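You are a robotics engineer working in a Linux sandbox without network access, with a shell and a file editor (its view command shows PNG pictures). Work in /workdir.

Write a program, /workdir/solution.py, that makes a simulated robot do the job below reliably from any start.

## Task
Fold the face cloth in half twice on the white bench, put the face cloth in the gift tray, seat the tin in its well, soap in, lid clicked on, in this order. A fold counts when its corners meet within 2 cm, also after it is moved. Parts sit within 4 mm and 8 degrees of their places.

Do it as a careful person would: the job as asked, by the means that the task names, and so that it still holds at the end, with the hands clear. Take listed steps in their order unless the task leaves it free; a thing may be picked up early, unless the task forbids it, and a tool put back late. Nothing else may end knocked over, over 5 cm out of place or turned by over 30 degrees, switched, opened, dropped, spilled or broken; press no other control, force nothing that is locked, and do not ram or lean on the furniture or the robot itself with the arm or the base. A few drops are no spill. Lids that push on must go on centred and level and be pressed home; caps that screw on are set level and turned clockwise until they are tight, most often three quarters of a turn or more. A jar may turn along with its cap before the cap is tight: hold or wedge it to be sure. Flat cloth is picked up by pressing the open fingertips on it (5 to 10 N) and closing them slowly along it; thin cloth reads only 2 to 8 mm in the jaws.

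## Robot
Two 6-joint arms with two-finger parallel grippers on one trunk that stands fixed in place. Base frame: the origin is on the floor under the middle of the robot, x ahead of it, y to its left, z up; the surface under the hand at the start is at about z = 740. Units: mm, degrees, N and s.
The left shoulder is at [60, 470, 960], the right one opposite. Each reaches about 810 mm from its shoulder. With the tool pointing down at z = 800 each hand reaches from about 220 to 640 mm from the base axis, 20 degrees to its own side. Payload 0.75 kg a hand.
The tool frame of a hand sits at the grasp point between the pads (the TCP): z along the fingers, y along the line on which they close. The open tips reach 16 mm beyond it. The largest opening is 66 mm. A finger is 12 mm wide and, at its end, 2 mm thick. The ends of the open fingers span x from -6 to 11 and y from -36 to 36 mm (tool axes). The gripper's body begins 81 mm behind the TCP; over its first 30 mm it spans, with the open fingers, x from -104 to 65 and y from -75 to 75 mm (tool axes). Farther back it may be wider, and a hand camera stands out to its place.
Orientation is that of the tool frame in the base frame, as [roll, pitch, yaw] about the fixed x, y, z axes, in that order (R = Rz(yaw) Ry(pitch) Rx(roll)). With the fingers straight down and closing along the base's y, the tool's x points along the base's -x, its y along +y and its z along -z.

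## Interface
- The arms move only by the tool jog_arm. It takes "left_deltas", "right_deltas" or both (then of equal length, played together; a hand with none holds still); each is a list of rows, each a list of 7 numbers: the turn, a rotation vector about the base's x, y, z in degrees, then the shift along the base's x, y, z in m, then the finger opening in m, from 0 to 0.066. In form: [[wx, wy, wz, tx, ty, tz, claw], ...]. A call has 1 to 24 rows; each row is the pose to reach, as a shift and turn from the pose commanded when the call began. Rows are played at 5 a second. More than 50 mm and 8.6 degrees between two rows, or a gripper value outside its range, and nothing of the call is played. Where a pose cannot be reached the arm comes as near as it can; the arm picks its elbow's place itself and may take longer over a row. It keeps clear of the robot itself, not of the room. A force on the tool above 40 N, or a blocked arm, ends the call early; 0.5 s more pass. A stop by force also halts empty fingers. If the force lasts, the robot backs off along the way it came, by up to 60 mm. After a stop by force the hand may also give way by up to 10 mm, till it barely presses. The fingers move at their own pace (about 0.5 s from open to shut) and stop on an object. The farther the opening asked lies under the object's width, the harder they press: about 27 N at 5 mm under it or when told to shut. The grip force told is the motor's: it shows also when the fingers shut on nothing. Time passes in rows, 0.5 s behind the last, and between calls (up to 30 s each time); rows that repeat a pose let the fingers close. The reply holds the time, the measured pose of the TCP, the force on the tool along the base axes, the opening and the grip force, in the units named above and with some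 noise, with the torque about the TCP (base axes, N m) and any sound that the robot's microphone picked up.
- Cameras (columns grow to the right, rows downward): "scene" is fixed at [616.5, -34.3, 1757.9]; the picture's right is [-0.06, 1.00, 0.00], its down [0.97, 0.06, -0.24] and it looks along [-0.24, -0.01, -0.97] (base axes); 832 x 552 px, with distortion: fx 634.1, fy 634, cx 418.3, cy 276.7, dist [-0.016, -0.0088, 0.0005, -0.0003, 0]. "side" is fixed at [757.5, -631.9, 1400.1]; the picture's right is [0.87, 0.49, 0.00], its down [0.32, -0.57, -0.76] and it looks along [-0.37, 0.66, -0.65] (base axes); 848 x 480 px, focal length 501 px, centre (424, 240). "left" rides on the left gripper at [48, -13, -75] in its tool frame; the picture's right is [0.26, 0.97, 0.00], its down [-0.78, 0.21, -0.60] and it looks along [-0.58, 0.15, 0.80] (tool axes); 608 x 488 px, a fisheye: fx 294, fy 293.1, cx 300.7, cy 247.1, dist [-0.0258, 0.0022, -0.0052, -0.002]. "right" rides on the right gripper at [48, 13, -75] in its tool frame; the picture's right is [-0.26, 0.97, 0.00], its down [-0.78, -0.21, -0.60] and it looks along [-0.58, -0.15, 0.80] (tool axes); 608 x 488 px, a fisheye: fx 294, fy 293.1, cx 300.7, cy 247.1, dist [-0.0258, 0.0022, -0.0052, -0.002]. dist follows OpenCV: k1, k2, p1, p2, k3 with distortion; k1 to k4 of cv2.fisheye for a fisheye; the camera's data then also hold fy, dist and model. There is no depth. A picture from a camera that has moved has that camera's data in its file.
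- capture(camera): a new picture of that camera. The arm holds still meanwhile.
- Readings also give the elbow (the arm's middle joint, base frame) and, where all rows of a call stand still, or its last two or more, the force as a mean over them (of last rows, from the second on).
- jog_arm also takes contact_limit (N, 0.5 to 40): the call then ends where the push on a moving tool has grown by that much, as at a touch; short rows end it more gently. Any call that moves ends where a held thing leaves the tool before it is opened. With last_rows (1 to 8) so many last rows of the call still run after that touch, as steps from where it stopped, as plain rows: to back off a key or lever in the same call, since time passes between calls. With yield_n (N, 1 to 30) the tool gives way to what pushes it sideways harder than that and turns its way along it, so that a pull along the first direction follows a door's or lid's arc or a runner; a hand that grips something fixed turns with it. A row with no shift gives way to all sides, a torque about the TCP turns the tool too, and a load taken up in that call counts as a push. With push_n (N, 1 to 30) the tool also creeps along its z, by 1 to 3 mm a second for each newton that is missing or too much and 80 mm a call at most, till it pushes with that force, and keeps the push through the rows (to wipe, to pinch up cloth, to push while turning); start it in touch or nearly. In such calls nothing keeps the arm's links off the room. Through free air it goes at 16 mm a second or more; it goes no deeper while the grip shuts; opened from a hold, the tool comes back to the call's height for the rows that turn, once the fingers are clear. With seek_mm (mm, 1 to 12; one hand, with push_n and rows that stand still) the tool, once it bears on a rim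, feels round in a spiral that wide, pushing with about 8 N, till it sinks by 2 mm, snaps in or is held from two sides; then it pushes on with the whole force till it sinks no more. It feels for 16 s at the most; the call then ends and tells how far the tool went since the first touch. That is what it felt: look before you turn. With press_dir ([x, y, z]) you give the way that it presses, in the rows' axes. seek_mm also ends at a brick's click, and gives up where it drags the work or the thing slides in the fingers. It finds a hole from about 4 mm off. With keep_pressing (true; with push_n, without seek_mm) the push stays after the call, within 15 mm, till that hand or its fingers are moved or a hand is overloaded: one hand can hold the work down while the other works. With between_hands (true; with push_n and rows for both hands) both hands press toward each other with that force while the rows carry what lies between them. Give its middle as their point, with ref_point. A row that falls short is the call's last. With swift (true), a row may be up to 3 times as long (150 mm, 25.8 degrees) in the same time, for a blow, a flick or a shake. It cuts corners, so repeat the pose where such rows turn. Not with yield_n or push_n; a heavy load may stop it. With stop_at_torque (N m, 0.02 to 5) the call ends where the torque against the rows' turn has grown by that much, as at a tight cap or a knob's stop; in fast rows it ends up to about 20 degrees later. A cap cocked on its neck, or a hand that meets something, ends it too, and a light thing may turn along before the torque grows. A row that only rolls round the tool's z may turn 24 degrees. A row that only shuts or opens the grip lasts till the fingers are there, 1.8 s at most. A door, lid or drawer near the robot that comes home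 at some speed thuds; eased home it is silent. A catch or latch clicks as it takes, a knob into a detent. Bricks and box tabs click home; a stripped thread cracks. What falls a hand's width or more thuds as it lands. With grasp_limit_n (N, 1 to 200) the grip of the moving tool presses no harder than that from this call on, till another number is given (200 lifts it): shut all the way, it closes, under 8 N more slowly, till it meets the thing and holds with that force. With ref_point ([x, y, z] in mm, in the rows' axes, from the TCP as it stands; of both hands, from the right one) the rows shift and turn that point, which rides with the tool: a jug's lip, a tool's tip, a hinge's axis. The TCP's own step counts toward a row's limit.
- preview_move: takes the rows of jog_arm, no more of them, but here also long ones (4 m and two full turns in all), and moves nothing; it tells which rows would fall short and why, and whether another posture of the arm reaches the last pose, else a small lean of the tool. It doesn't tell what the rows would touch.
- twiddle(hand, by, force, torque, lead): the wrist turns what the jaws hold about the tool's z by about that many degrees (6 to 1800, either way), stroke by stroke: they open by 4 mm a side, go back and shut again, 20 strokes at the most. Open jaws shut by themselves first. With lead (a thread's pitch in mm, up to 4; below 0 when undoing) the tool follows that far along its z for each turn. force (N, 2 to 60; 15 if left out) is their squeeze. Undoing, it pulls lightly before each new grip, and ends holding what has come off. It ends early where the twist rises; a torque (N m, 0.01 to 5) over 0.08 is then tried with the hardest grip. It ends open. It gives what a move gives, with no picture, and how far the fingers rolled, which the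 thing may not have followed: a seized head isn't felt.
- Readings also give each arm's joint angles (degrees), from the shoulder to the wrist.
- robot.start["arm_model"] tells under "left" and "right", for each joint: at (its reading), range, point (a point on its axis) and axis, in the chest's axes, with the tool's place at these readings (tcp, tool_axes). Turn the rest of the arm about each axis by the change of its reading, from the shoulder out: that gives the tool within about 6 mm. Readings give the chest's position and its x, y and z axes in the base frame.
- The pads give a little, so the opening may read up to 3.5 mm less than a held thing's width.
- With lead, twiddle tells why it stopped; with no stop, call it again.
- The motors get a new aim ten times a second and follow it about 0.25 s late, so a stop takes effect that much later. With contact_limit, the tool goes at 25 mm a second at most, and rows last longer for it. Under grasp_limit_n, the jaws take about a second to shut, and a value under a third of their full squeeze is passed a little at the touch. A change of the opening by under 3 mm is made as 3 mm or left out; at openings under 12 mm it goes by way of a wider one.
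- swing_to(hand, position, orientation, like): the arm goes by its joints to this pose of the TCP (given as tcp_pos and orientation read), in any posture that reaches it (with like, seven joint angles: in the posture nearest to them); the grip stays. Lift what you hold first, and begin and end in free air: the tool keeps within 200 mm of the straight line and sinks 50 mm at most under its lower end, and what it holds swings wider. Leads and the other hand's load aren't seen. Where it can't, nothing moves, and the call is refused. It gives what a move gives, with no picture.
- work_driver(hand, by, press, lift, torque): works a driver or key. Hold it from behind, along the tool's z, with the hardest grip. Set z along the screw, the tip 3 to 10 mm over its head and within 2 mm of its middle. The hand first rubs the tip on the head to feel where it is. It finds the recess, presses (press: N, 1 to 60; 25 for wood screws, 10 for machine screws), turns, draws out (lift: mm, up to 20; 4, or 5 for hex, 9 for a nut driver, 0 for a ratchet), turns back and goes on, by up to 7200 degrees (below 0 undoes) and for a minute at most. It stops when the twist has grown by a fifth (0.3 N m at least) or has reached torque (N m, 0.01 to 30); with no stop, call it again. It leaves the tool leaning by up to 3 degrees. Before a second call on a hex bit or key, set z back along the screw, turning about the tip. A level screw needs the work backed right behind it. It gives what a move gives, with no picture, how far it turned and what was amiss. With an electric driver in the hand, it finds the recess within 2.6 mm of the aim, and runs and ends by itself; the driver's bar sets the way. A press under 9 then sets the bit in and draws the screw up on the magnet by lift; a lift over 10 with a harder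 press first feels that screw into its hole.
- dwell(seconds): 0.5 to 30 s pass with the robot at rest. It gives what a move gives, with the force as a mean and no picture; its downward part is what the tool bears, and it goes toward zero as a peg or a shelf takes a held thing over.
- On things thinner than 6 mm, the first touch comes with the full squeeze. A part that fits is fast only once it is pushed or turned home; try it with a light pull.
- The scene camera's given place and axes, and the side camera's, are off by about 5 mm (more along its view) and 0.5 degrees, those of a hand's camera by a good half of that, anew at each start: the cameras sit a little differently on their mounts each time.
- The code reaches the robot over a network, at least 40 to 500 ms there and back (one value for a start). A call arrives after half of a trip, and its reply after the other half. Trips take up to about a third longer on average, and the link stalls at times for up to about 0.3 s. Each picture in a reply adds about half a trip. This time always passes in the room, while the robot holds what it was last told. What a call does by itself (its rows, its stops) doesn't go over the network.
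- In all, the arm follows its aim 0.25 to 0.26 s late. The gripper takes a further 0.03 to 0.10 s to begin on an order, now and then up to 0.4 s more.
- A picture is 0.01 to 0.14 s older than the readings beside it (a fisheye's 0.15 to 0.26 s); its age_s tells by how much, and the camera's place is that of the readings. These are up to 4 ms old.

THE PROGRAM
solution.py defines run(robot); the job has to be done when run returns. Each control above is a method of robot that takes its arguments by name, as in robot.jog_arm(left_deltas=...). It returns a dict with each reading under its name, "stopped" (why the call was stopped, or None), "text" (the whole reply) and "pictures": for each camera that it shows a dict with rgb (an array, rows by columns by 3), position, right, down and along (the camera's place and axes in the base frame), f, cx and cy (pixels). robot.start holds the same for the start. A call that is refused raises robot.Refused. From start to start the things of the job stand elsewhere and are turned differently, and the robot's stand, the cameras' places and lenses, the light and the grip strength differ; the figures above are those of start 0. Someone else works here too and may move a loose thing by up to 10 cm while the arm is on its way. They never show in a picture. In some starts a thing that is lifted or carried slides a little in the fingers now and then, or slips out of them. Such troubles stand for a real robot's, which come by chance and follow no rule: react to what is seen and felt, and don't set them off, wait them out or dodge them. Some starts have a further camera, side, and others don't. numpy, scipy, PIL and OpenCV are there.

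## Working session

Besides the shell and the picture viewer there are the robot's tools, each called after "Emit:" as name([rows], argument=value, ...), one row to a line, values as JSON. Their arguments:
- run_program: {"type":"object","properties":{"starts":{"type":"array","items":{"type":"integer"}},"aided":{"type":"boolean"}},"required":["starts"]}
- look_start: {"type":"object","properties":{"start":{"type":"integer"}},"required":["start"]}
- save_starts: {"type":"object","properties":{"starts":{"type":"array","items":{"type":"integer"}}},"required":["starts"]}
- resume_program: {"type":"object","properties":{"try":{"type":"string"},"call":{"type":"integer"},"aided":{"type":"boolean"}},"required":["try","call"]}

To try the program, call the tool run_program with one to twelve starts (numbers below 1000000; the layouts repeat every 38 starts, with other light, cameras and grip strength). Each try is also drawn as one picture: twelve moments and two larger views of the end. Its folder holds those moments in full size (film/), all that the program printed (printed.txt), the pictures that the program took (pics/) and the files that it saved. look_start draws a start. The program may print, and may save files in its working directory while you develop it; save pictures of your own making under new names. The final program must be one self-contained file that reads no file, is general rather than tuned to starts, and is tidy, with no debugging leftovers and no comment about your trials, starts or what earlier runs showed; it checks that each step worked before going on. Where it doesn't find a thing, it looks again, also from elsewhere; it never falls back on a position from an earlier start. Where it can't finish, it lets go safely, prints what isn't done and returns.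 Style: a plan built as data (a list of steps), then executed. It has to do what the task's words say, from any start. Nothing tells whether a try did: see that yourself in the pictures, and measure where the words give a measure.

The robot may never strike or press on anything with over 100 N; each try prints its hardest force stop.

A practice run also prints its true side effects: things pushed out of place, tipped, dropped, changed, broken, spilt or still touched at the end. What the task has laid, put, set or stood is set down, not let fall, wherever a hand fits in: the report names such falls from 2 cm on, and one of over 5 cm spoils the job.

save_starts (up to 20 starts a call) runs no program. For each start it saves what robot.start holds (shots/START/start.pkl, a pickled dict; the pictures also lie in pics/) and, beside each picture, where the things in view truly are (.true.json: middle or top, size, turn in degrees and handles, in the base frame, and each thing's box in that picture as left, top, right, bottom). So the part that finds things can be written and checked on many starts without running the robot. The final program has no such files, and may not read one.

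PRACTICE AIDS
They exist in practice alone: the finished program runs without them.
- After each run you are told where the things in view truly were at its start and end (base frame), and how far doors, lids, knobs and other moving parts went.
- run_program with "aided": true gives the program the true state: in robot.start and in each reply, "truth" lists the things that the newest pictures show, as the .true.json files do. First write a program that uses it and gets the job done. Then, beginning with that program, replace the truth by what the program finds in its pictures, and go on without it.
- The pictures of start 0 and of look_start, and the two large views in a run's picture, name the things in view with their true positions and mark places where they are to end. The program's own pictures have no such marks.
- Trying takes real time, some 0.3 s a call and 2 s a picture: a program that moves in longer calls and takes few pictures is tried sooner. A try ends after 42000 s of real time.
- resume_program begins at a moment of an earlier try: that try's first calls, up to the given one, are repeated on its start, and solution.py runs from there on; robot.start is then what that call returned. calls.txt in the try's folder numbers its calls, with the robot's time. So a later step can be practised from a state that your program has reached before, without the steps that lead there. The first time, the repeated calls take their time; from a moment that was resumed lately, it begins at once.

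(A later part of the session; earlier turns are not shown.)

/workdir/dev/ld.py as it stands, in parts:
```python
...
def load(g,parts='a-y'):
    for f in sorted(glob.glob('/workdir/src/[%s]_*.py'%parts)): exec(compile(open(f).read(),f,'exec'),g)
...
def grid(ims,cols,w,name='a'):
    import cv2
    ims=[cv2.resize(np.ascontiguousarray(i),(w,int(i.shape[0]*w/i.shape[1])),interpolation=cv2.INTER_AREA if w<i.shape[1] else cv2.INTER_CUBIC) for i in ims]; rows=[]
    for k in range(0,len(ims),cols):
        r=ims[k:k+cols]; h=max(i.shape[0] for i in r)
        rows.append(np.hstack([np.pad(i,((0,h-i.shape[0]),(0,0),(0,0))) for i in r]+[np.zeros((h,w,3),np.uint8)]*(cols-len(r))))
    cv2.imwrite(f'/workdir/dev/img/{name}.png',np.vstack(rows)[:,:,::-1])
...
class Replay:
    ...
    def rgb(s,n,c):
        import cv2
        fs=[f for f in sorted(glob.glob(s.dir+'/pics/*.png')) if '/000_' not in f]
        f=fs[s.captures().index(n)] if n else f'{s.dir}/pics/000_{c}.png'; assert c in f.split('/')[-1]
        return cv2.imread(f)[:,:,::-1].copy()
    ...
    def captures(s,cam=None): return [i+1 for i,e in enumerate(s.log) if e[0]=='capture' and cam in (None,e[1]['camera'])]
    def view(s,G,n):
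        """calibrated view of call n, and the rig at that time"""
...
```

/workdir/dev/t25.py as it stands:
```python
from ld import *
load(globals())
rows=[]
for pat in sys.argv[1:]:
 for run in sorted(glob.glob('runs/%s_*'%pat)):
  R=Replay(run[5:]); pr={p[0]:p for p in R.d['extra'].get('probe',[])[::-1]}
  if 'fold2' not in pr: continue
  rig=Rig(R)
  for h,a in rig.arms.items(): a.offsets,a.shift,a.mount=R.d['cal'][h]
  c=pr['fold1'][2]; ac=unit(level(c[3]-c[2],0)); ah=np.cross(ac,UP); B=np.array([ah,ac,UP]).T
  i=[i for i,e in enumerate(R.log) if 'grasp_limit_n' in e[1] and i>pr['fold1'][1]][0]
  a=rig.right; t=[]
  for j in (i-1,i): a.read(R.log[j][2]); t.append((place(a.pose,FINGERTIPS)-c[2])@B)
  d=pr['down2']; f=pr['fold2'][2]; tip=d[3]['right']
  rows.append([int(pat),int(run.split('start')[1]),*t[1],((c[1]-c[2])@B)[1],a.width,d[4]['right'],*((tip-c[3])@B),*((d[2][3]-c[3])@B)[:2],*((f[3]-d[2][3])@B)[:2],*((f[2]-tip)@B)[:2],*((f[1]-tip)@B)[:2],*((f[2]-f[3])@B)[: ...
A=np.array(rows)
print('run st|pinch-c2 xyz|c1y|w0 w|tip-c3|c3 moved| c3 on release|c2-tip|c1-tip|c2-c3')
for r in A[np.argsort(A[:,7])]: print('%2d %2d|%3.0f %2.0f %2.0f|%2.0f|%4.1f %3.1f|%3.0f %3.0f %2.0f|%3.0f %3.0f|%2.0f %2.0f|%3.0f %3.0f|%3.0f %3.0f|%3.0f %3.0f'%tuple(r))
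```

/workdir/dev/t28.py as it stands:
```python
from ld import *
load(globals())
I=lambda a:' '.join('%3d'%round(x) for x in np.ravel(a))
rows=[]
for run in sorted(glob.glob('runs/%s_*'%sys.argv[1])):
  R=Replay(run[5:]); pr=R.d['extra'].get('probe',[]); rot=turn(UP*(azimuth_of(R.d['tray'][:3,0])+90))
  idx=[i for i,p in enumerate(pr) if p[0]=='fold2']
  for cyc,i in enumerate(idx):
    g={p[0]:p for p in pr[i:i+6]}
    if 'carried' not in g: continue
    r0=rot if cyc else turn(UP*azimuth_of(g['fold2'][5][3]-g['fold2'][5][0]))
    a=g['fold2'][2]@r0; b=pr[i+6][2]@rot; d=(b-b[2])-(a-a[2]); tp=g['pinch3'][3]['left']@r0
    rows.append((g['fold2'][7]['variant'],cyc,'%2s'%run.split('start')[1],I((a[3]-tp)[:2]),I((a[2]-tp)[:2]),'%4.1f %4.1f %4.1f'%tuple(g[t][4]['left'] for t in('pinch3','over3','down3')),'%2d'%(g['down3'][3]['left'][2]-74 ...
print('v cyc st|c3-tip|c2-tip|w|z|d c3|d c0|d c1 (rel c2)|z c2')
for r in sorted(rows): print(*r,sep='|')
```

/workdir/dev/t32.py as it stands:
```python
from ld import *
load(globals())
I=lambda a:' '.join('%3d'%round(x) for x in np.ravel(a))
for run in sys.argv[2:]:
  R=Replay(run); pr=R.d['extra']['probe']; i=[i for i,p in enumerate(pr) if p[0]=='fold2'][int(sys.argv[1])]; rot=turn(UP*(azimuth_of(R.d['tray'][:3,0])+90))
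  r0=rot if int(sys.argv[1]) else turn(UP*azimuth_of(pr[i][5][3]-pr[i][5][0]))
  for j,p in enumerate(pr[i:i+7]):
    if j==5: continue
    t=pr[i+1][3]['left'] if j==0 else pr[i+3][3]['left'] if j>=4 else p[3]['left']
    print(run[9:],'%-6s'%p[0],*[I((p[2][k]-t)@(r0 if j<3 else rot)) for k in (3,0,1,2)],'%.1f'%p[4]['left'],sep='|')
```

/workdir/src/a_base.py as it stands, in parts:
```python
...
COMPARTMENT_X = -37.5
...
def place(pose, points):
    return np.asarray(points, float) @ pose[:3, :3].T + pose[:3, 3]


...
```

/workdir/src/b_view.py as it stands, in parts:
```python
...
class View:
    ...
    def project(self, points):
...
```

Emit:
run_program(starts=[0,2,5,9,12,13,15,17,21,26,31,33], aided=true)

```text
start 0: the program ran to its end; ended at 227 s after 120 calls; force stops 0; side effects: none; picture: runs/017_start0/film.png
truly, at the start (base frame, mm): face cloth middle [528.0, -172.0, 743.0], its own corners [[333.0, -66.0, 743.0], [420.0, -355.0, 743.0], [712.0, -274.0, 743.0], [626.0, 15.0, 743.0]], 100% lying open; white bench top [680.0, 190.0, 740.0], turned -90.0 degrees; gift tray top [572.0, 247.0, 745.0], turned -95.0 degrees; gift tray middle [569.0, 210.0, 754.0], turned -95.0 degrees; soap tin middle [330.0, 313.0, 760.0], turned -129.0 degrees; round soap middle [366.0, 205.0, 758.0], turned 90.0 degrees; soap tin lid middle [318.0, 130.0, 752.0], turned -172.0 degrees; tin board middle [366.0, 205.0, 743.0], turned -90.0 degrees; folded yellow t-shirt middle [504.0, 556.0, 775.0], turned -89.0 degrees
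truly, at the end (base frame, mm): face cloth middle [567.0, 248.0, 764.0], its own corners [[612.0, 325.0, 757.0], [601.0, 341.0, 748.0], [612.0, 329.0, 768.0], [613.0, 303.0, 749.0]], 23% lying open; white bench top [680.0, 190.0, 740.0], turned -90.0 degrees; gift tray top [572.0, 247.0, 745.0], turned -95.0 degrees; gift tray middle [569.0, 210.0, 754.0], turned -95.0 degrees; soap tin middle [330.0, 313.0, 760.0], turned -129.0 degrees; round soap middle [366.0, 205.0, 758.0], turned 90.0 degrees; soap tin lid middle [318.0, 130.0, 752.0], turned -172.0 degrees; folded yellow t-shirt middle [504.0, 556.0, 775.0], turned -89.0 degrees; folded yellow t-shirt middle [521.0, 561.0, 755.0], turned -91.0 degrees; shirt board middle [510.0, 560.0, 743.0], turned -90.0 degrees; tin board middle [366.0, 205.0, 743.0], turned -90.0 degrees
fold1|-2 4|-2 6 0 4|-7 20|-5 8|=21 11 -3|7 15|9 0|=18 11 8|1 25|16 4|=25 -1 22|-12 38|-1 26|=39

start 2: the program ran to its end; ended at 211 s after 118 calls; force stops 0; side effects: none; picture: runs/017_start2/film.png
truly, at the start (base frame, mm): face cloth middle [535.0, -55.0, 743.0], its own corners [[354.0, 73.0, 743.0], [406.0, -224.0, 743.0], [706.0, -178.0, 743.0], [654.0, 119.0, 743.0]], 100% lying open; white bench top [680.0, 290.0, 740.0], turned -90.0 degrees; gift tray top [560.0, 337.0, 745.0], turned -95.0 degrees; gift tray middle [557.0, 300.0, 754.0], turned -95.0 degrees; soap tin middle [366.0, 395.0, 760.0], turned 90.0 degrees; round soap middle [366.0, 305.0, 758.0], turned 90.0 degrees; soap tin lid middle [340.0, 192.0, 752.0], turned 126.0 degrees; tin board middle [366.0, 305.0, 743.0], turned -90.0 degrees; folded yellow t-shirt middle [503.0, 656.0, 775.0], turned -89.0 degrees; folded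 yellow t-shirt middle [520.0, 661.0, 755.0], turned -91.0 degrees; shirt board middle [510.0, 660.0, 743.0], turned -90.0 degrees
truly, at the end (base frame, mm): face cloth middle [547.0, 352.0, 768.0], its own corners [[627.0, 387.0, 753.0], [625.0, 394.0, 765.0], [639.0, 373.0, 796.0], [620.0, 359.0, 748.0]], 20% lying open; white bench top [680.0, 290.0, 740.0], turned -90.0 degrees; gift tray top [560.0, 337.0, 745.0], turned -95.0 degrees; gift tray middle [557.0, 300.0, 754.0], turned -95.0 degrees; soap tin middle [366.0, 395.0, 760.0], turned 90.0 degrees; round soap middle [366.0, 305.0, 758.0], turned 90.0 degrees; soap tin lid middle [340.0, 192.0, 752.0], turned 126.0 degrees; tin board middle [366.0, 305.0, 743.0], turned -90.0 degrees; folded yellow t-shirt middle [503.0, 656.0, 775.0], turned -89.0 degrees; folded yellow t-shirt middle [520.0, 661.0, 755.0], turned -91.0 degrees; shirt board middle [510.0, 660.0, 743.0], turned -90.0 degrees
fold1|-3 3|0 3 -2 2|-6 12|-3 -1|=13 11 15|8 23|11 -2|=25 9 34|8 38|18 19|=38 7 28|5 35|19 14|=35

start 5: the program ran to its end; ended at 212 s after 124 calls; force stops 0; side effects: none; picture: runs/017_start5/film.png
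truly, at the start (base frame, mm): face cloth middle [569.0, -114.0, 743.0], its own corners [[411.0, 41.0, 743.0], [414.0, -261.0, 743.0], [718.0, -263.0, 743.0], [714.0, 39.0, 743.0]], 100% lying open; white bench top [730.0, 290.0, 740.0], turned -90.0 degrees; gift tray top [622.0, 327.0, 745.0], turned -88.0 degrees; gift tray middle [623.0, 290.0, 754.0], turned -88.0 degrees; soap tin middle [409.0, 383.0, 760.0], turned 87.0 degrees; round soap middle [404.0, 293.0, 758.0], turned 87.0 degrees; soap tin lid middle [399.0, 203.0, 752.0], turned 87.0 degrees; tin board middle [404.0, 293.0, 743.0], turned -93.0 degrees
truly, at the end (base frame, mm): face cloth middle [602.0, 340.0, 769.0], its own corners [[646.0, 366.0, 752.0], [666.0, 396.0, 748.0], [684.0, 392.0, 765.0], [582.0, 376.0, 748.0]], 21% lying open; white bench top [730.0, 290.0, 740.0], turned -90.0 degrees; gift tray top [622.0, 327.0, 745.0], turned -88.0 degrees; gift tray middle [623.0, 290.0, 754.0], turned -88.0 degrees; soap tin middle [409.0, 383.0, 760.0], turned 87.0 degrees; round soap middle [404.0, 293.0, 758.0], turned 87.0 degrees; soap tin lid middle [399.0, 203.0, 752.0], turned 87.0 degrees; tin board middle [404.0, 293.0, 743.0], turned -93.0 degrees; folded yellow t-shirt middle [553.0, 656.0, 775.0], turned -89.0 degrees; folded yellow t-shirt middle [570.0, 661.0, 755.0], turned -91.0 degrees; shirt board middle [560.0, 660.0, 743.0], turned -90.0 degrees
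fold1|-4 8|-1 8 -3 6|-4 9|-2 -2|=11 58 23|67 22|75 11|=75 66 -2|77 50|87 47|=98 64 -10|84 20|102 16|=103

start 9: the program ran to its end; ended at 227 s after 115 calls; force stops 0; side effects: none; picture: runs/017_start9/film.png
truly, at the start (base frame, mm): face cloth middle [456.0, -69.0, 743.0], its own corners [[299.0, 87.0, 743.0], [300.0, -215.0, 743.0], [604.0, -219.0, 743.0], [602.0, 83.0, 743.0]], 100% lying open; white bench top [630.0, 290.0, 740.0], turned -90.0 degrees; gift tray top [520.0, 356.0, 745.0], turned -91.0 degrees; gift tray middle [519.0, 318.0, 754.0], turned -91.0 degrees; soap tin middle [289.0, 445.0, 759.0], turned -29.0 degrees; round soap middle [316.0, 305.0, 758.0], turned 90.0 degrees; soap tin lid middle [274.0, 185.0, 751.0], turned -123.0 degrees; tin board middle [316.0, 305.0, 743.0], turned -90.0 degrees; folded yellow t-shirt middle [453.0, 656.0, 775.0], turned -89.0 degrees; folded yellow t-shirt middle [470.0, 661.0, 755.0], turned -91.0 degrees; shirt board middle [460.0, 660.0, 743.0], turned -90.0 degrees
truly, at the end (base frame, mm): face cloth middle [506.0, 354.0, 762.0], its own corners [[578.0, 404.0, 753.0], [569.0, 423.0, 748.0], [580.0, 419.0, 755.0], [564.0, 395.0, 748.0]], 25% lying open; white bench top [630.0, 290.0, 740.0], turned -90.0 degrees; gift tray top [520.0, 356.0, 745.0], turned -91.0 degrees; gift tray middle [519.0, 318.0, 754.0], turned -91.0 degrees; soap tin middle [289.0, 445.0, 759.0], turned -29.0 degrees; round soap middle [316.0, 305.0, 758.0], turned 90.0 degrees; soap tin lid middle [274.0, 185.0, 751.0], turned -123.0 degrees; folded yellow t-shirt middle [453.0, 656.0, 775.0], turned -89.0 degrees; tin board middle [316.0, 305.0, 743.0], turned -90.0 degrees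; folded yellow t-shirt middle [470.0, 661.0, 755.0], turned -91.0 degrees; shirt board middle [460.0, 660.0, 743.0], turned -90.0 degrees
fold1|-6 8|-1 13 -6 7|-6 9|0 1|=10 12 8|10 14|12 6|=17 4 20|-8 27|1 29|=29 14 9|5 28|16 24|=28

start 12: the program ran to its end; ended at 235 s after 117 calls; force stops 0; side effects: none; picture: runs/017_start12/film.png
truly, at the start (base frame, mm): face cloth middle [496.0, -126.0, 743.0], its own corners [[314.0, 1.0, 743.0], [368.0, -296.0, 743.0], [668.0, -248.0, 743.0], [614.0, 49.0, 743.0]], 100% lying open; white bench top [680.0, 240.0, 740.0], turned -90.0 degrees; gift tray top [584.0, 296.0, 745.0], turned -96.0 degrees; gift tray middle [580.0, 259.0, 754.0], turned -96.0 degrees; soap tin middle [366.0, 345.0, 760.0], turned 90.0 degrees; round soap middle [366.0, 255.0, 758.0], turned 90.0 degrees; soap tin lid middle [332.0, 175.0, 752.0], turned -69.0 degrees; tin board middle [366.0, 255.0, 743.0], turned -90.0 degrees; folded yellow t-shirt middle [504.0, 606.0, 775.0], turned -89.0 degrees; folded yellow t-shirt middle [521.0, 611.0, 755.0], turned -91.0 degrees; shirt board middle [510.0, 610.0, 743.0], turned -90.0 degrees
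truly, at the end (base frame, mm): face cloth middle [576.0, 292.0, 762.0], its own corners [[655.0, 330.0, 759.0], [648.0, 348.0, 749.0], [655.0, 337.0, 764.0], [641.0, 337.0, 748.0]], 24% lying open; white bench top [680.0, 240.0, 740.0], turned -90.0 degrees; gift tray top [584.0, 296.0, 745.0], turned -96.0 degrees; gift tray middle [580.0, 259.0, 754.0], turned -96.0 degrees; soap tin middle [366.0, 345.0, 760.0], turned 90.0 degrees; round soap middle [366.0, 255.0, 758.0], turned 90.0 degrees; soap tin lid middle [332.0, 175.0, 752.0], turned -69.0 degrees; folded yellow t-shirt middle [504.0, 606.0, 775.0], turned -89.0 degrees; folded yellow t-shirt middle [521.0, 611.0, 755.0], turned -91.0 degrees; shirt board middle [510.0, 610.0, 743.0], turned -90.0 degrees; tin board middle [366.0, 255.0, 743.0], turned -90.0 degrees
fold1|-2 7|-2 10 -1 6|-7 8|-3 -2|=10 12 9|7 15|8 3|=16 16 -3|4 9|14 -5|=17 14 -7|7 11|14 0|=19

start 13: the program ran to its end; ended at 242 s after 119 calls; force stops 0; side effects: none; picture: runs/017_start13/film.png
truly, at the start (base frame, mm): face cloth middle [450.0, -85.0, 743.0], its own corners [[250.0, 11.0, 743.0], [351.0, -273.0, 743.0], [639.0, -177.0, 743.0], [538.0, 107.0, 743.0]], 100% lying open; white bench top [630.0, 290.0, 740.0], turned -90.0 degrees; gift tray top [538.0, 345.0, 745.0], turned -96.0 degrees; gift tray middle [534.0, 308.0, 754.0], turned -96.0 degrees; soap tin middle [283.0, 389.0, 760.0], turned 67.0 degrees; round soap middle [313.0, 313.0, 758.0], turned 89.0 degrees; soap tin lid middle [292.0, 196.0, 752.0], turned 141.0 degrees; tin board middle [313.0, 313.0, 743.0], turned -91.0 degrees; folded yellow t-shirt middle [453.0, 656.0, 775.0], turned -89.0 degrees
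truly, at the end (base frame, mm): face cloth middle [515.0, 353.0, 769.0], its own corners [[592.0, 381.0, 755.0], [589.0, 390.0, 754.0], [606.0, 368.0, 781.0], [586.0, 369.0, 759.0]], 19% lying open; white bench top [630.0, 290.0, 740.0], turned -90.0 degrees; gift tray top [539.0, 345.0, 745.0], turned -96.0 degrees; gift tray middle [534.0, 308.0, 754.0], turned -96.0 degrees; soap tin middle [283.0, 389.0, 760.0], turned 67.0 degrees; round soap middle [313.0, 313.0, 758.0], turned 89.0 degrees; soap tin lid middle [292.0, 196.0, 752.0], turned 141.0 degrees; tin board middle [313.0, 313.0, 743.0], turned -91.0 degrees; folded yellow t-shirt middle [453.0, 656.0, 775.0], turned -89.0 degrees; folded yellow t-shirt middle [470.0, 661.0, 755.0], turned -91.0 degrees; shirt board middle [460.0, 660.0, 743.0], turned -90.0 degrees
fold1|-5 5|0 6 -4 4|-7 13|-3 0|=14 6 15|4 25|5 13|=25 8 14|1 24|10 16|=24 6 12|3 21|20 -1|=27

start 15: the program ran to its end; ended at 221 s after 129 calls; force stops 0; side effects: none; picture: runs/017_start15/film.png
truly, at the start (base frame, mm): face cloth middle [480.0, -226.0, 743.0], its own corners [[315.0, -78.0, 743.0], [332.0, -380.0, 743.0], [636.0, -368.0, 743.0], [618.0, -66.0, 743.0]], 100% lying open; white bench top [680.0, 190.0, 740.0], turned -90.0 degrees; gift tray top [572.0, 248.0, 745.0], turned -85.0 degrees; gift tray middle [575.0, 211.0, 754.0], turned -85.0 degrees; soap tin middle [332.0, 336.0, 760.0], turned -1.0 degrees; round soap middle [349.0, 231.0, 758.0], turned 88.0 degrees; soap tin lid middle [347.0, 141.0, 752.0], turned 88.0 degrees; tin board middle [349.0, 231.0, 743.0], turned -92.0 degrees; folded yellow t-shirt middle [503.0, 556.0, 775.0], turned -89.0 degrees; folded yellow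 t-shirt middle [520.0, 561.0, 755.0], turned -91.0 degrees
truly, at the end (base frame, mm): face cloth middle [550.0, 260.0, 768.0], its own corners [[609.0, 312.0, 751.0], [600.0, 331.0, 751.0], [632.0, 312.0, 772.0], [596.0, 267.0, 760.0]], 21% lying open; white bench top [680.0, 190.0, 740.0], turned -90.0 degrees; gift tray top [572.0, 248.0, 745.0], turned -85.0 degrees; gift tray middle [575.0, 211.0, 754.0], turned -85.0 degrees; soap tin middle [332.0, 336.0, 760.0], turned -1.0 degrees; round soap middle [349.0, 231.0, 758.0], turned 88.0 degrees; soap tin lid middle [347.0, 141.0, 752.0], turned 88.0 degrees; folded yellow t-shirt middle [503.0, 556.0, 775.0], turned -89.0 degrees; folded yellow t-shirt middle [520.0, 561.0, 755.0], turned -91.0 degrees; shirt board middle [510.0, 560.0, 743.0], turned -90.0 degrees; tin board middle [349.0, 231.0, 743.0], turned -92.0 degrees
fold1|-8 2|-4 7 -6 1|-5 17|2 3|=17 23 8|23 22|32 15|=35 13 36|3 48|26 39|=48 13 45|4 64|36 45|=64

start 17: the program ran to its end; ended at 215 s after 124 calls; force stops 0; side effects: none; picture: runs/017_start17/film.png
truly, at the start (base frame, mm): face cloth middle [486.0, -248.0, 743.0], its own corners [[281.0, -165.0, 743.0], [399.0, -442.0, 743.0], [681.0, -328.0, 743.0], [562.0, -51.0, 743.0]], 100% lying open; white bench top [630.0, 140.0, 740.0], turned -90.0 degrees; gift tray top [530.0, 193.0, 745.0], turned -90.0 degrees; gift tray middle [530.0, 156.0, 754.0], turned -90.0 degrees; soap tin middle [291.0, 289.0, 760.0], turned -168.0 degrees; round soap middle [316.0, 155.0, 758.0], turned 90.0 degrees; soap tin lid middle [300.0, 79.0, 752.0], turned -33.0 degrees; tin board middle [316.0, 155.0, 743.0], turned -90.0 degrees; folded yellow t-shirt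 middle [454.0, 506.0, 775.0], turned -89.0 degrees; folded yellow t-shirt middle [471.0, 511.0, 755.0], turned -91.0 degrees; shirt board middle [460.0, 510.0, 743.0], turned -90.0 degrees
truly, at the end (base frame, mm): face cloth middle [508.0, 183.0, 762.0], its own corners [[556.0, 267.0, 751.0], [557.0, 266.0, 760.0], [568.0, 257.0, 759.0], [562.0, 257.0, 748.0]], 24% lying open; white bench top [630.0, 140.0, 740.0], turned -90.0 degrees; gift tray top [530.0, 193.0, 745.0], turned -90.0 degrees; gift tray middle [530.0, 156.0, 754.0], turned -90.0 degrees; soap tin middle [291.0, 289.0, 760.0], turned -168.0 degrees; round soap middle [316.0, 155.0, 758.0], turned 90.0 degrees; soap tin lid middle [300.0, 79.0, 752.0], turned -33.0 degrees; folded yellow t-shirt middle [454.0, 506.0, 775.0], turned -89.0 degrees; folded yellow t-shirt middle [471.0, 511.0, 755.0], turned -91.0 degrees; shirt board middle [460.0, 510.0, 743.0], turned -90.0 degrees; tin board middle [316.0, 155.0, 743.0], turned -90.0 degrees
fold1|0 6|-2 9 1 5|-6 3|-3 -5|=10 out of the left hand's reach
1 5|-6 3|-3 -5|=10 -6 6|-4 1|7 -7|=18 -2 3|0 2|8 -2|=11 -6 10|-5 9|6 0|=15

start 21: the program ran to its end; ended at 216 s after 119 calls; force stops 0; side effects: none; picture: runs/017_start21/film.png
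truly, at the start (base frame, mm): face cloth middle [504.0, -21.0, 743.0], its own corners [[371.0, 157.0, 743.0], [328.0, -142.0, 743.0], [628.0, -191.0, 743.0], [671.0, 108.0, 743.0]], 100% lying open; white bench top [680.0, 340.0, 740.0], turned -90.0 degrees; gift tray top [582.0, 378.0, 745.0], turned -105.0 degrees; gift tray middle [573.0, 342.0, 754.0], turned -105.0 degrees; soap tin middle [313.0, 427.0, 759.0], turned -143.0 degrees; round soap middle [361.0, 349.0, 758.0], turned 91.0 degrees; soap tin lid middle [306.0, 267.0, 751.0], turned -110.0 degrees; tin board middle [361.0, 349.0, 743.0], turned -89.0 degrees
truly, at the end (base frame, mm): face cloth middle [571.0, 391.0, 765.0], its own corners [[638.0, 401.0, 748.0], [647.0, 428.0, 748.0], [654.0, 422.0, 784.0], [614.0, 386.0, 766.0]], 23% lying open; white bench top [680.0, 340.0, 740.0], turned -90.0 degrees; gift tray top [582.0, 378.0, 745.0], turned -105.0 degrees; gift tray middle [573.0, 342.0, 754.0], turned -105.0 degrees; soap tin middle [313.0, 427.0, 759.0], turned -143.0 degrees; round soap middle [361.0, 349.0, 758.0], turned 91.0 degrees; soap tin lid middle [306.0, 267.0, 751.0], turned -110.0 degrees; tin board middle [361.0, 349.0, 743.0], turned -89.0 degrees; folded yellow t-shirt middle [503.0, 706.0, 775.0], turned -89.0 degrees; folded yellow t-shirt middle [520.0, 711.0, 755.0], turned -91.0 degrees; shirt board middle [510.0, 710.0, 743.0], turned -90.0 degrees
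fold1|-2 7|1 6 -1 6|-3 10|-2 -2|=12 -4 9|4 7|4 -7|=17 24 11|33 16|35 6|=36 24 15|33 42|40 36|=53

start 26: the program ran to its end; ended at 234 s after 122 calls; force stops 0; side effects: none; picture: runs/017_start26/film.png
truly, at the start (base frame, mm): face cloth middle [521.0, -64.0, 743.0], its own corners [[360.0, 88.0, 743.0], [369.0, -214.0, 743.0], [673.0, -210.0, 743.0], [663.0, 92.0, 743.0]], 100% lying open; white bench top [680.0, 290.0, 740.0], turned -90.0 degrees; gift tray top [568.0, 325.0, 745.0], turned -91.0 degrees; gift tray middle [567.0, 288.0, 754.0], turned -91.0 degrees; soap tin middle [337.0, 445.0, 760.0], turned -170.0 degrees; round soap middle [355.0, 335.0, 758.0], turned 90.0 degrees; soap tin lid middle [335.0, 206.0, 752.0], turned -51.0 degrees; tin board middle [355.0, 335.0, 743.0], turned -90.0 degrees; folded yellow t-shirt middle [503.0, 656.0, 775.0], turned -89.0 degrees
truly, at the end (base frame, mm): face cloth middle [560.0, 322.0, 765.0], its own corners [[640.0, 379.0, 748.0], [634.0, 389.0, 753.0], [636.0, 384.0, 759.0], [580.0, 359.0, 747.0]], 22% lying open; white bench top [680.0, 290.0, 740.0], turned -90.0 degrees; gift tray top [568.0, 325.0, 745.0], turned -91.0 degrees; gift tray middle [567.0, 288.0, 754.0], turned -91.0 degrees; soap tin middle [337.0, 445.0, 760.0], turned -170.0 degrees; round soap middle [355.0, 335.0, 758.0], turned 90.0 degrees; soap tin lid middle [335.0, 206.0, 752.0], turned -51.0 degrees; tin board middle [355.0, 335.0, 743.0], turned -90.0 degrees; folded yellow t-shirt middle [503.0, 656.0, 775.0], turned -89.0 degrees; folded yellow t-shirt middle [520.0, 661.0, 755.0], turned -91.0 degrees; shirt board middle [510.0, 660.0, 743.0], turned -90.0 degrees
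fold1|-3 6|-1 7 -1 6|-7 9|-6 -1|=11 5 7|-2 17|-1 6|=17 25 32|20 38|22 33|=42 60 20|54 30|56 25|=63

start 31: the program ran to its end; ended at 226 s after 113 calls; force stops 0; side effects: none; picture: runs/017_start31/film.png
truly, at the start (base frame, mm): face cloth middle [434.0, -138.0, 743.0], its own corners [[293.0, 33.0, 743.0], [265.0, -268.0, 743.0], [566.0, -302.0, 743.0], [594.0, -1.0, 743.0]], 100% lying open; white bench top [630.0, 240.0, 740.0], turned -90.0 degrees; gift tray top [518.0, 281.0, 745.0], turned -93.0 degrees; gift tray middle [516.0, 243.0, 754.0], turned -93.0 degrees; soap tin middle [284.0, 339.0, 760.0], turned 95.0 degrees; round soap middle [307.0, 265.0, 758.0], turned 86.0 degrees; soap tin lid middle [301.0, 175.0, 752.0], turned 86.0 degrees; tin board middle [307.0, 265.0, 743.0], turned -94.0 degrees; folded yellow t-shirt middle [453.0, 606.0, 775.0], turned -89.0 degrees; folded yellow t-shirt middle [470.0, 611.0, 755.0], turned -91.0 degrees; shirt board middle [460.0, 610.0, 743.0], turned -90.0 degrees
truly, at the end (base frame, mm): face cloth middle [492.0, 281.0, 766.0], its own corners [[574.0, 316.0, 757.0], [562.0, 336.0, 762.0], [585.0, 316.0, 770.0], [562.0, 314.0, 754.0]], 22% lying open; white bench top [630.0, 240.0, 740.0], turned -90.0 degrees; gift tray top [518.0, 281.0, 745.0], turned -93.0 degrees; gift tray middle [516.0, 243.0, 754.0], turned -93.0 degrees; soap tin middle [284.0, 339.0, 760.0], turned 95.0 degrees; round soap middle [307.0, 265.0, 758.0], turned 86.0 degrees; soap tin lid middle [301.0, 175.0, 752.0], turned 86.0 degrees; folded yellow t-shirt middle [453.0, 606.0, 775.0], turned -89.0 degrees; folded yellow t-shirt middle [470.0, 611.0, 755.0], turned -91.0 degrees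; shirt board middle [460.0, 610.0, 743.0], turned -90.0 degrees; tin board middle [307.0, 265.0, 743.0], turned -94.0 degrees
fold1|-3 5|-2 8 -1 2|-16 27|-9 13|=31 7 5|-5 30|4 14|=30 8 10|-9 37|11 17|=38 12 2|0 22|23 2|=30

start 33: the program ran to its end; ended at 207 s after 122 calls; force stops 0; side effects: none; picture: runs/017_start33/film.png
truly, at the start (base frame, mm): face cloth middle [501.0, -93.0, 743.0], its own corners [[333.0, 51.0, 743.0], [356.0, -250.0, 743.0], [660.0, -232.0, 743.0], [635.0, 69.0, 743.0]], 100% lying open; white bench top [680.0, 290.0, 740.0], turned -90.0 degrees; gift tray top [561.0, 332.0, 745.0], turned -86.0 degrees; gift tray middle [564.0, 294.0, 754.0], turned -86.0 degrees; soap tin middle [341.0, 411.0, 760.0], turned -123.0 degrees; round soap middle [348.0, 309.0, 758.0], turned 87.0 degrees; soap tin lid middle [343.0, 219.0, 752.0], turned 87.0 degrees; tin board middle [348.0, 309.0, 743.0], turned -93.0 degrees; folded yellow t-shirt middle [504.0, 656.0, 775.0], turned -89.0 degrees; folded yellow t-shirt middle [521.0, 661.0, 755.0], turned -91.0 degrees; shirt board middle [510.0, 660.0, 743.0], turned -90.0 degrees
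truly, at the end (base frame, mm): face cloth middle [545.0, 351.0, 764.0], its own corners [[600.0, 428.0, 752.0], [596.0, 432.0, 759.0], [605.0, 422.0, 763.0], [586.0, 418.0, 748.0]], 23% lying open; white bench top [680.0, 290.0, 740.0], turned -90.0 degrees; gift tray top [561.0, 332.0, 745.0], turned -86.0 degrees; gift tray middle [564.0, 294.0, 754.0], turned -86.0 degrees; soap tin middle [341.0, 411.0, 760.0], turned -123.0 degrees; round soap middle [348.0, 309.0, 758.0], turned 87.0 degrees; soap tin lid middle [343.0, 219.0, 752.0], turned 87.0 degrees; tin board middle [348.0, 309.0, 743.0], turned -93.0 degrees; folded yellow t-shirt middle [504.0, 656.0, 775.0], turned -89.0 degrees; folded yellow t-shirt middle [521.0, 661.0, 755.0], turned -91.0 degrees; shirt board middle [510.0, 660.0, 743.0], turned -90.0 degrees
fold1|-2 9|0 6 -2 5|0 7|3 -5|=12 15 5|15 6|18 -3|=18 14 13|13 18|19 10|=22 14 10|10 14|19 4|=19
```

```bash
cd /workdir; python3 dev/t28.py 017; python3 dev/t25.py 017
```

```text
v cyc st|c3-tip|c2-tip|w|z|d c3|d c0|d c1 (rel c2)|z c2
0|0| 0| 48  30| 44  38|16.4 14.8 14.6|18|-13   8| -2   2| -3   3| 49
0|0|15| 43  41| 45  44|18.2 17.2 17.1|19|-31  -9| -2  -4| -2  -6| 40
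0|1| 5|-33  31| 42  41|24.0 22.5 22.5|20|-13 -36| -5 -61| -2  -8| 19
0|1|33| 24  35| 41  31|33.1 19.4 19.4|17| -2 -13| -2  -5| -3  -1| 20
0|2| 9| -4  36| -4  65|19.4 18.6 18.4|17|-15   4| -5  -6| -2   6| 10
0|2|26| -2  22| 19  56|18.6 17.8 17.8|20|-34   7|  1  -4|  0   0| 14
1|0| 2| 48  37| 45  36|15.0 14.5 14.5|18|-14   0| -3  14| -3  11| 53
1|0|26| 41  41| 35  41|16.2 15.9 15.7|19| -5  -7|  1  -6| -1   1| 19
1|1|13| 37  22| 40  35|18.1 17.3 17.3|15| -5  -4| -3  -4| -7  -5| 39
1|1|21| 25  37| 31  31|15.4 14.6 14.6|17|-27 -21|  0 -11| -1  -4| 20
1|2|12| 23  45| 37  42|18.2 17.5 17.1|17|  1  -5| -1  -9|  3  -3| 19
1|2|31|  8  15| 18  32|16.9 16.2 16.2|13|-13  14| -8   7| -3   0| 25
2|0| 9| 37  46| 37  47|15.7 14.7 14.6|18|-12  -5|  6  -4|  3   0| 23
2|0|31| 53  33| 46  47|16.9 16.2 16.2|19|-10   0| -3   3| -5   1| 33
2|1| 0| 31  40| 40  41|16.9 15.6 15.6|15| -7  -5| -8   6|-14   5| 31
2|1|17| 15  52| 22  45|40.8 16.2 16.2|17| -1  -5|  3  -8|  3  -4| 20
2|2| 5|-64  23| 23  69|24.5 23.0 23.0|17|-14  31|-17  23| -8   1| 20
2|2|33|  8  49| 27  58|22.8 21.4 21.3|17|  0   6|  0   3| -3   2| 18
3|0|12| 31  43| 28  42|17.5 16.3 16.0|16|-11  -6|  1  -1|  1   2| 21
3|0|33| 27  48| 30  43|16.4 15.7 15.6|21|-15  -1|  3  -2|  1  -3| 37
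3|1| 2| 26  24| 37  23|20.5 19.8 19.8|18| -5 -22| -9  -3| -6  -7| 53
3|1|15| -1  32| 32  44|17.1 16.2 16.2|17|  4 -24| -4   4|-14   3| 49
3|2|13|  3  27| 12  44|20.2 19.4 19.2|14|-12  16|-14  13|-10  13| 36
3|2|21| -4  21| 28  36|17.8 16.9 16.9|21|  3 -30|  2 -26| -4  -5| 39
4|0| 5| 46  41| 43  39|26.5 15.8 15.2|18|-77 -12|-16   4| -7   0|  8
4|0|17| 45  46| 42  41|16.5 14.7 14.7|17|-10   2|-17   3| -8   0| 21
4|0|21| 48  38| 45  36|17.6 15.3 15.5|18| -8   4|-13   5| -4   1| 22
4|1| 9| 32  17| 43  23|15.7 14.2 14.2|16| 12 -23|  3 -11| -7 -10| 18
4|1|26| 47  21| 46  27|16.2 14.9 14.6|19|-22 -28| -3  -2| -1  -6| 20
4|2| 0| 31  18| 47  24|21.8 19.0 18.7|17| 19 -20|  6  -7|  5  -9| 23
4|2|17| 27  40| 35  38|15.0 13.8 13.5|17|  2  -2| -2   5| -3   5| 14
5|0|13| 42  49| 39  49|26.7 16.4 16.2|18| -6 -13|  1  -2|  0  -2| 47
5|1|12| 32  44| 40  47|19.0 17.9 17.9|18| -7   7| -2  -4| -9   1| 21
5|1|31| 30  32| 33  46|18.7 17.6 17.6|16| -7  -3| -6   2|-11   3| 35
5|2| 2| 19  18| 35  38|20.5 19.8 19.8|15| -1   5| -3  -1| -4   2| 51
5|2|15|  1  15| 30  52|20.9 19.9 19.7|16|-10  -5|-10   4| -8  11| 27
run st|pinch-c2 xyz|c1y|w0 w|tip-c3|c3 moved| c3 on release|c2-tip|c1-tip|c2-c3
17 31|-67 21 -1| 8| 7.6 5.8|-69 -54 17|  2 -18| 0  0| 62  49| 56  63| -9  13
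17  2|-79 23  0| 3| 7.9 5.9|-75 -54 16|  1 -16| 0  0| 73  37| 70  50| -3  -1
17 15|-73 22  6| 7| 8.5 6.2|-66 -55 17|  7 -24|-1 -11| 74  22| 68  37|  2   3
17  0|-71 22  0| 6| 8.6 6.2|-69 -53 17|  1 -19|-1  0| 64  42| 63  55| -5   8
17 33|-77 23  1| 6| 8.1 6.2|-70 -52 17|  1 -15| 1 -2| 74  30| 71  42|  3  -5
17  9|-76 24 -0|13| 8.2 6.2|-75 -51 17|  2 -17| 0  0| 77  35| 71  43|  0   1
17 21|-73 23 -1| 6| 8.3 6.3|-70 -52 17|  1 -16| 0  1| 69  35| 68  47| -2  -2
17 26|-75 24 -0| 7| 8.4 6.5|-74 -49 15|  1 -16| 0 -1| 70  31| 69  41| -6  -1
17 12|-70 24  2|10| 8.7 6.5|-67 -53 17|  1 -15|-0 -1| 65  35| 61  45| -3  -2
17 17|-74 22  4| 9| 7.8 6.6|-72 -49 17|  2 -15|-0 -4| 71  25| 68  33| -3  -5
17 13|-72 24  2| 6| 9.9 6.8|-72 -54 19|  2 -17| 0  0| 71  37| 68  51| -3   0
17  5|-76 25  1| 8| 9.5 6.8|-70 -48 18|  1 -14| 1 -0| 70  32| 68  43| -2  -2
```

```bash
cd /workdir; python3 dev/t32.py 0 017_start0 017_start15 017_start2 017_start26 017_start12 017_start33 017_start17 | grep -v open3; cat > dev/pm2.py <<'E'
# pm2.py cycle runs... : hand picture at down3 and scene picture after the release
from ld import *
load(globals())
ims=[]; k=int(sys.argv[1])
for run in sys.argv[2:]:
  R=Replay(run); pr=R.d['extra']['probe']; d=[p for p in pr if p[0]=='down3'][k]
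  ims.append(cv2.resize(R.rgb(d[1],'left')[0:380,60:548],(400,312)))
  n=[c for c in R.captures('scene') if c>d[1]][0]; v,_=R.view(globals(),n); q=v.project(place(R.d['tray'],(COMPARTMENT_X,0,10))).astype(int)
  im=np.pad(R.rgb(n,'scene'),((90,90),(90,90),(0,0)))[q[1]+20:q[1]+160,q[0]:q[0]+180]; ims.append(np.clip(255*(cv2.resize(im,(400,312),interpolation=cv2.INTER_CUBIC)/255.)**.7,0,255).astype(np.uint8))
grid(ims,4,330)
E
python3 dev/pm2.py 0 017_start0 017_start15 017_start2 017_start26 017_start12 017_start17
```

```text
0|fold2 | 48  30 -10| 48  34  -4| 43  50  -2| 44  38  10|49.9
0|pinch3| 45  19   0| 44  23   7| 34  34  -4| 46   7  55|16.4
0|over3 | 47  10  -4| 44  16   6| 36  29  -6| 47  -2  54|14.8
0|down3 | 43  18  -4| 40  24   7| 28  35  -4| 45   4  56|14.6
0|fold2 | 45  24  -3| 56  22  12| 50  40   8| 54  25  31|66.0
15|fold2 | 43  41 -12| 37  42  -6| 39  58  -3| 45  44   9|49.8
15|pinch3| 38  17 -12| 38  10  -6| 39  24 -10| 42  22   4|18.2
15|over3 | 37  13 -21| 35   9  -7| 38  19 -15| 39  23   4|17.2
15|down3 | 34  16  -8| 34   8  -4| 36  25  -6| 39  21   5|17.1
15|fold2 | 17  30 -15| 41  36  -3| 42  50  -9| 50  42  20|65.9
2|fold2 | 48  37  -9| 46  39  -3| 43  49   1| 45  36  10|50.2
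2|pinch3| 43  11  -9| 43  15   2| 40  21  -2| 37  20  25|15.0
2|over3 | 40   4 -16| 42  11   0| 41  17  -4| 36  16  24|14.5
2|down3 | 40  13 -10| 39  16   1| 37  22  -1| 33  20  25|14.5
2|fold2 | 36  21 -16| 45  37   6| 42  45   6| 47  20  34|66.0
26|fold2 | 41  41  -8| 40  47  -2| 34  51   3| 35  41  11|49.7
26|pinch3| 41   0  -8| 39  11  -6| 33  16  -4| 27  13   7|16.2
26|over3 | 38   1 -13| 38  12  -8| 31  17  -7| 25  14   5|15.9
26|down3 | 38   2 -12| 36  14  -8| 29  18  -6| 23  14   6|15.7
26|fold2 | 33  20 -16| 38  27 -13| 31  37 -11| 32  26   0|65.6
12|fold2 | 31  43 -10| 30  50  -4| 24  52   1| 28  42  11|50.2
12|pinch3| 34  17 -10| 33  19  -6| 25  23  -1| 26  15   3|17.5
12|over3 | 22   3 -40| 34  10 -17| 30  15 -12| 27   9   0|16.3
12|down3 | 14  28 -15| 31  19  -5| 26  21  -2| 25  13   2|16.0
12|fold2 | 29  22 -14| 40  32  -9| 34  38  -5| 37  26   4|65.7
33|fold2 | 27  48 -10| 24  53  -5| 26  55   1| 30  43   9|49.9
33|pinch3| 33   3 -11| 35   7 -10| 35  13  -5| 30  13   7|16.4
33|over3 | 25   1 -22| 29  10 -15| 29  16  -9| 26  14   6|15.7
33|down3 | 18  10 -16| 30  10 -13| 29  16  -6| 27  13   6|15.6
33|fold2 | 16  24 -15| 31  28 -11| 31  29  -5| 34  20  15|66.0
17|fold2 | 45  46  -9| 46  50  -2| 39  49   3| 42  41  10|49.8
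17|pinch3| 32  39  -9| 21  45  -2| 25  39   7| 28  27   9|16.5
17|over3 | 12  44 -32| 16  48 -10| 17  43   0| 25  29   3|14.7
17|down3 | 29  42 -14| 20  47  -9| 18  42   3| 23  30   4|14.7
17|fold2 | 19  51 -14| 13  56  -7| 15  52  -2| 26  44   4|66.0
```

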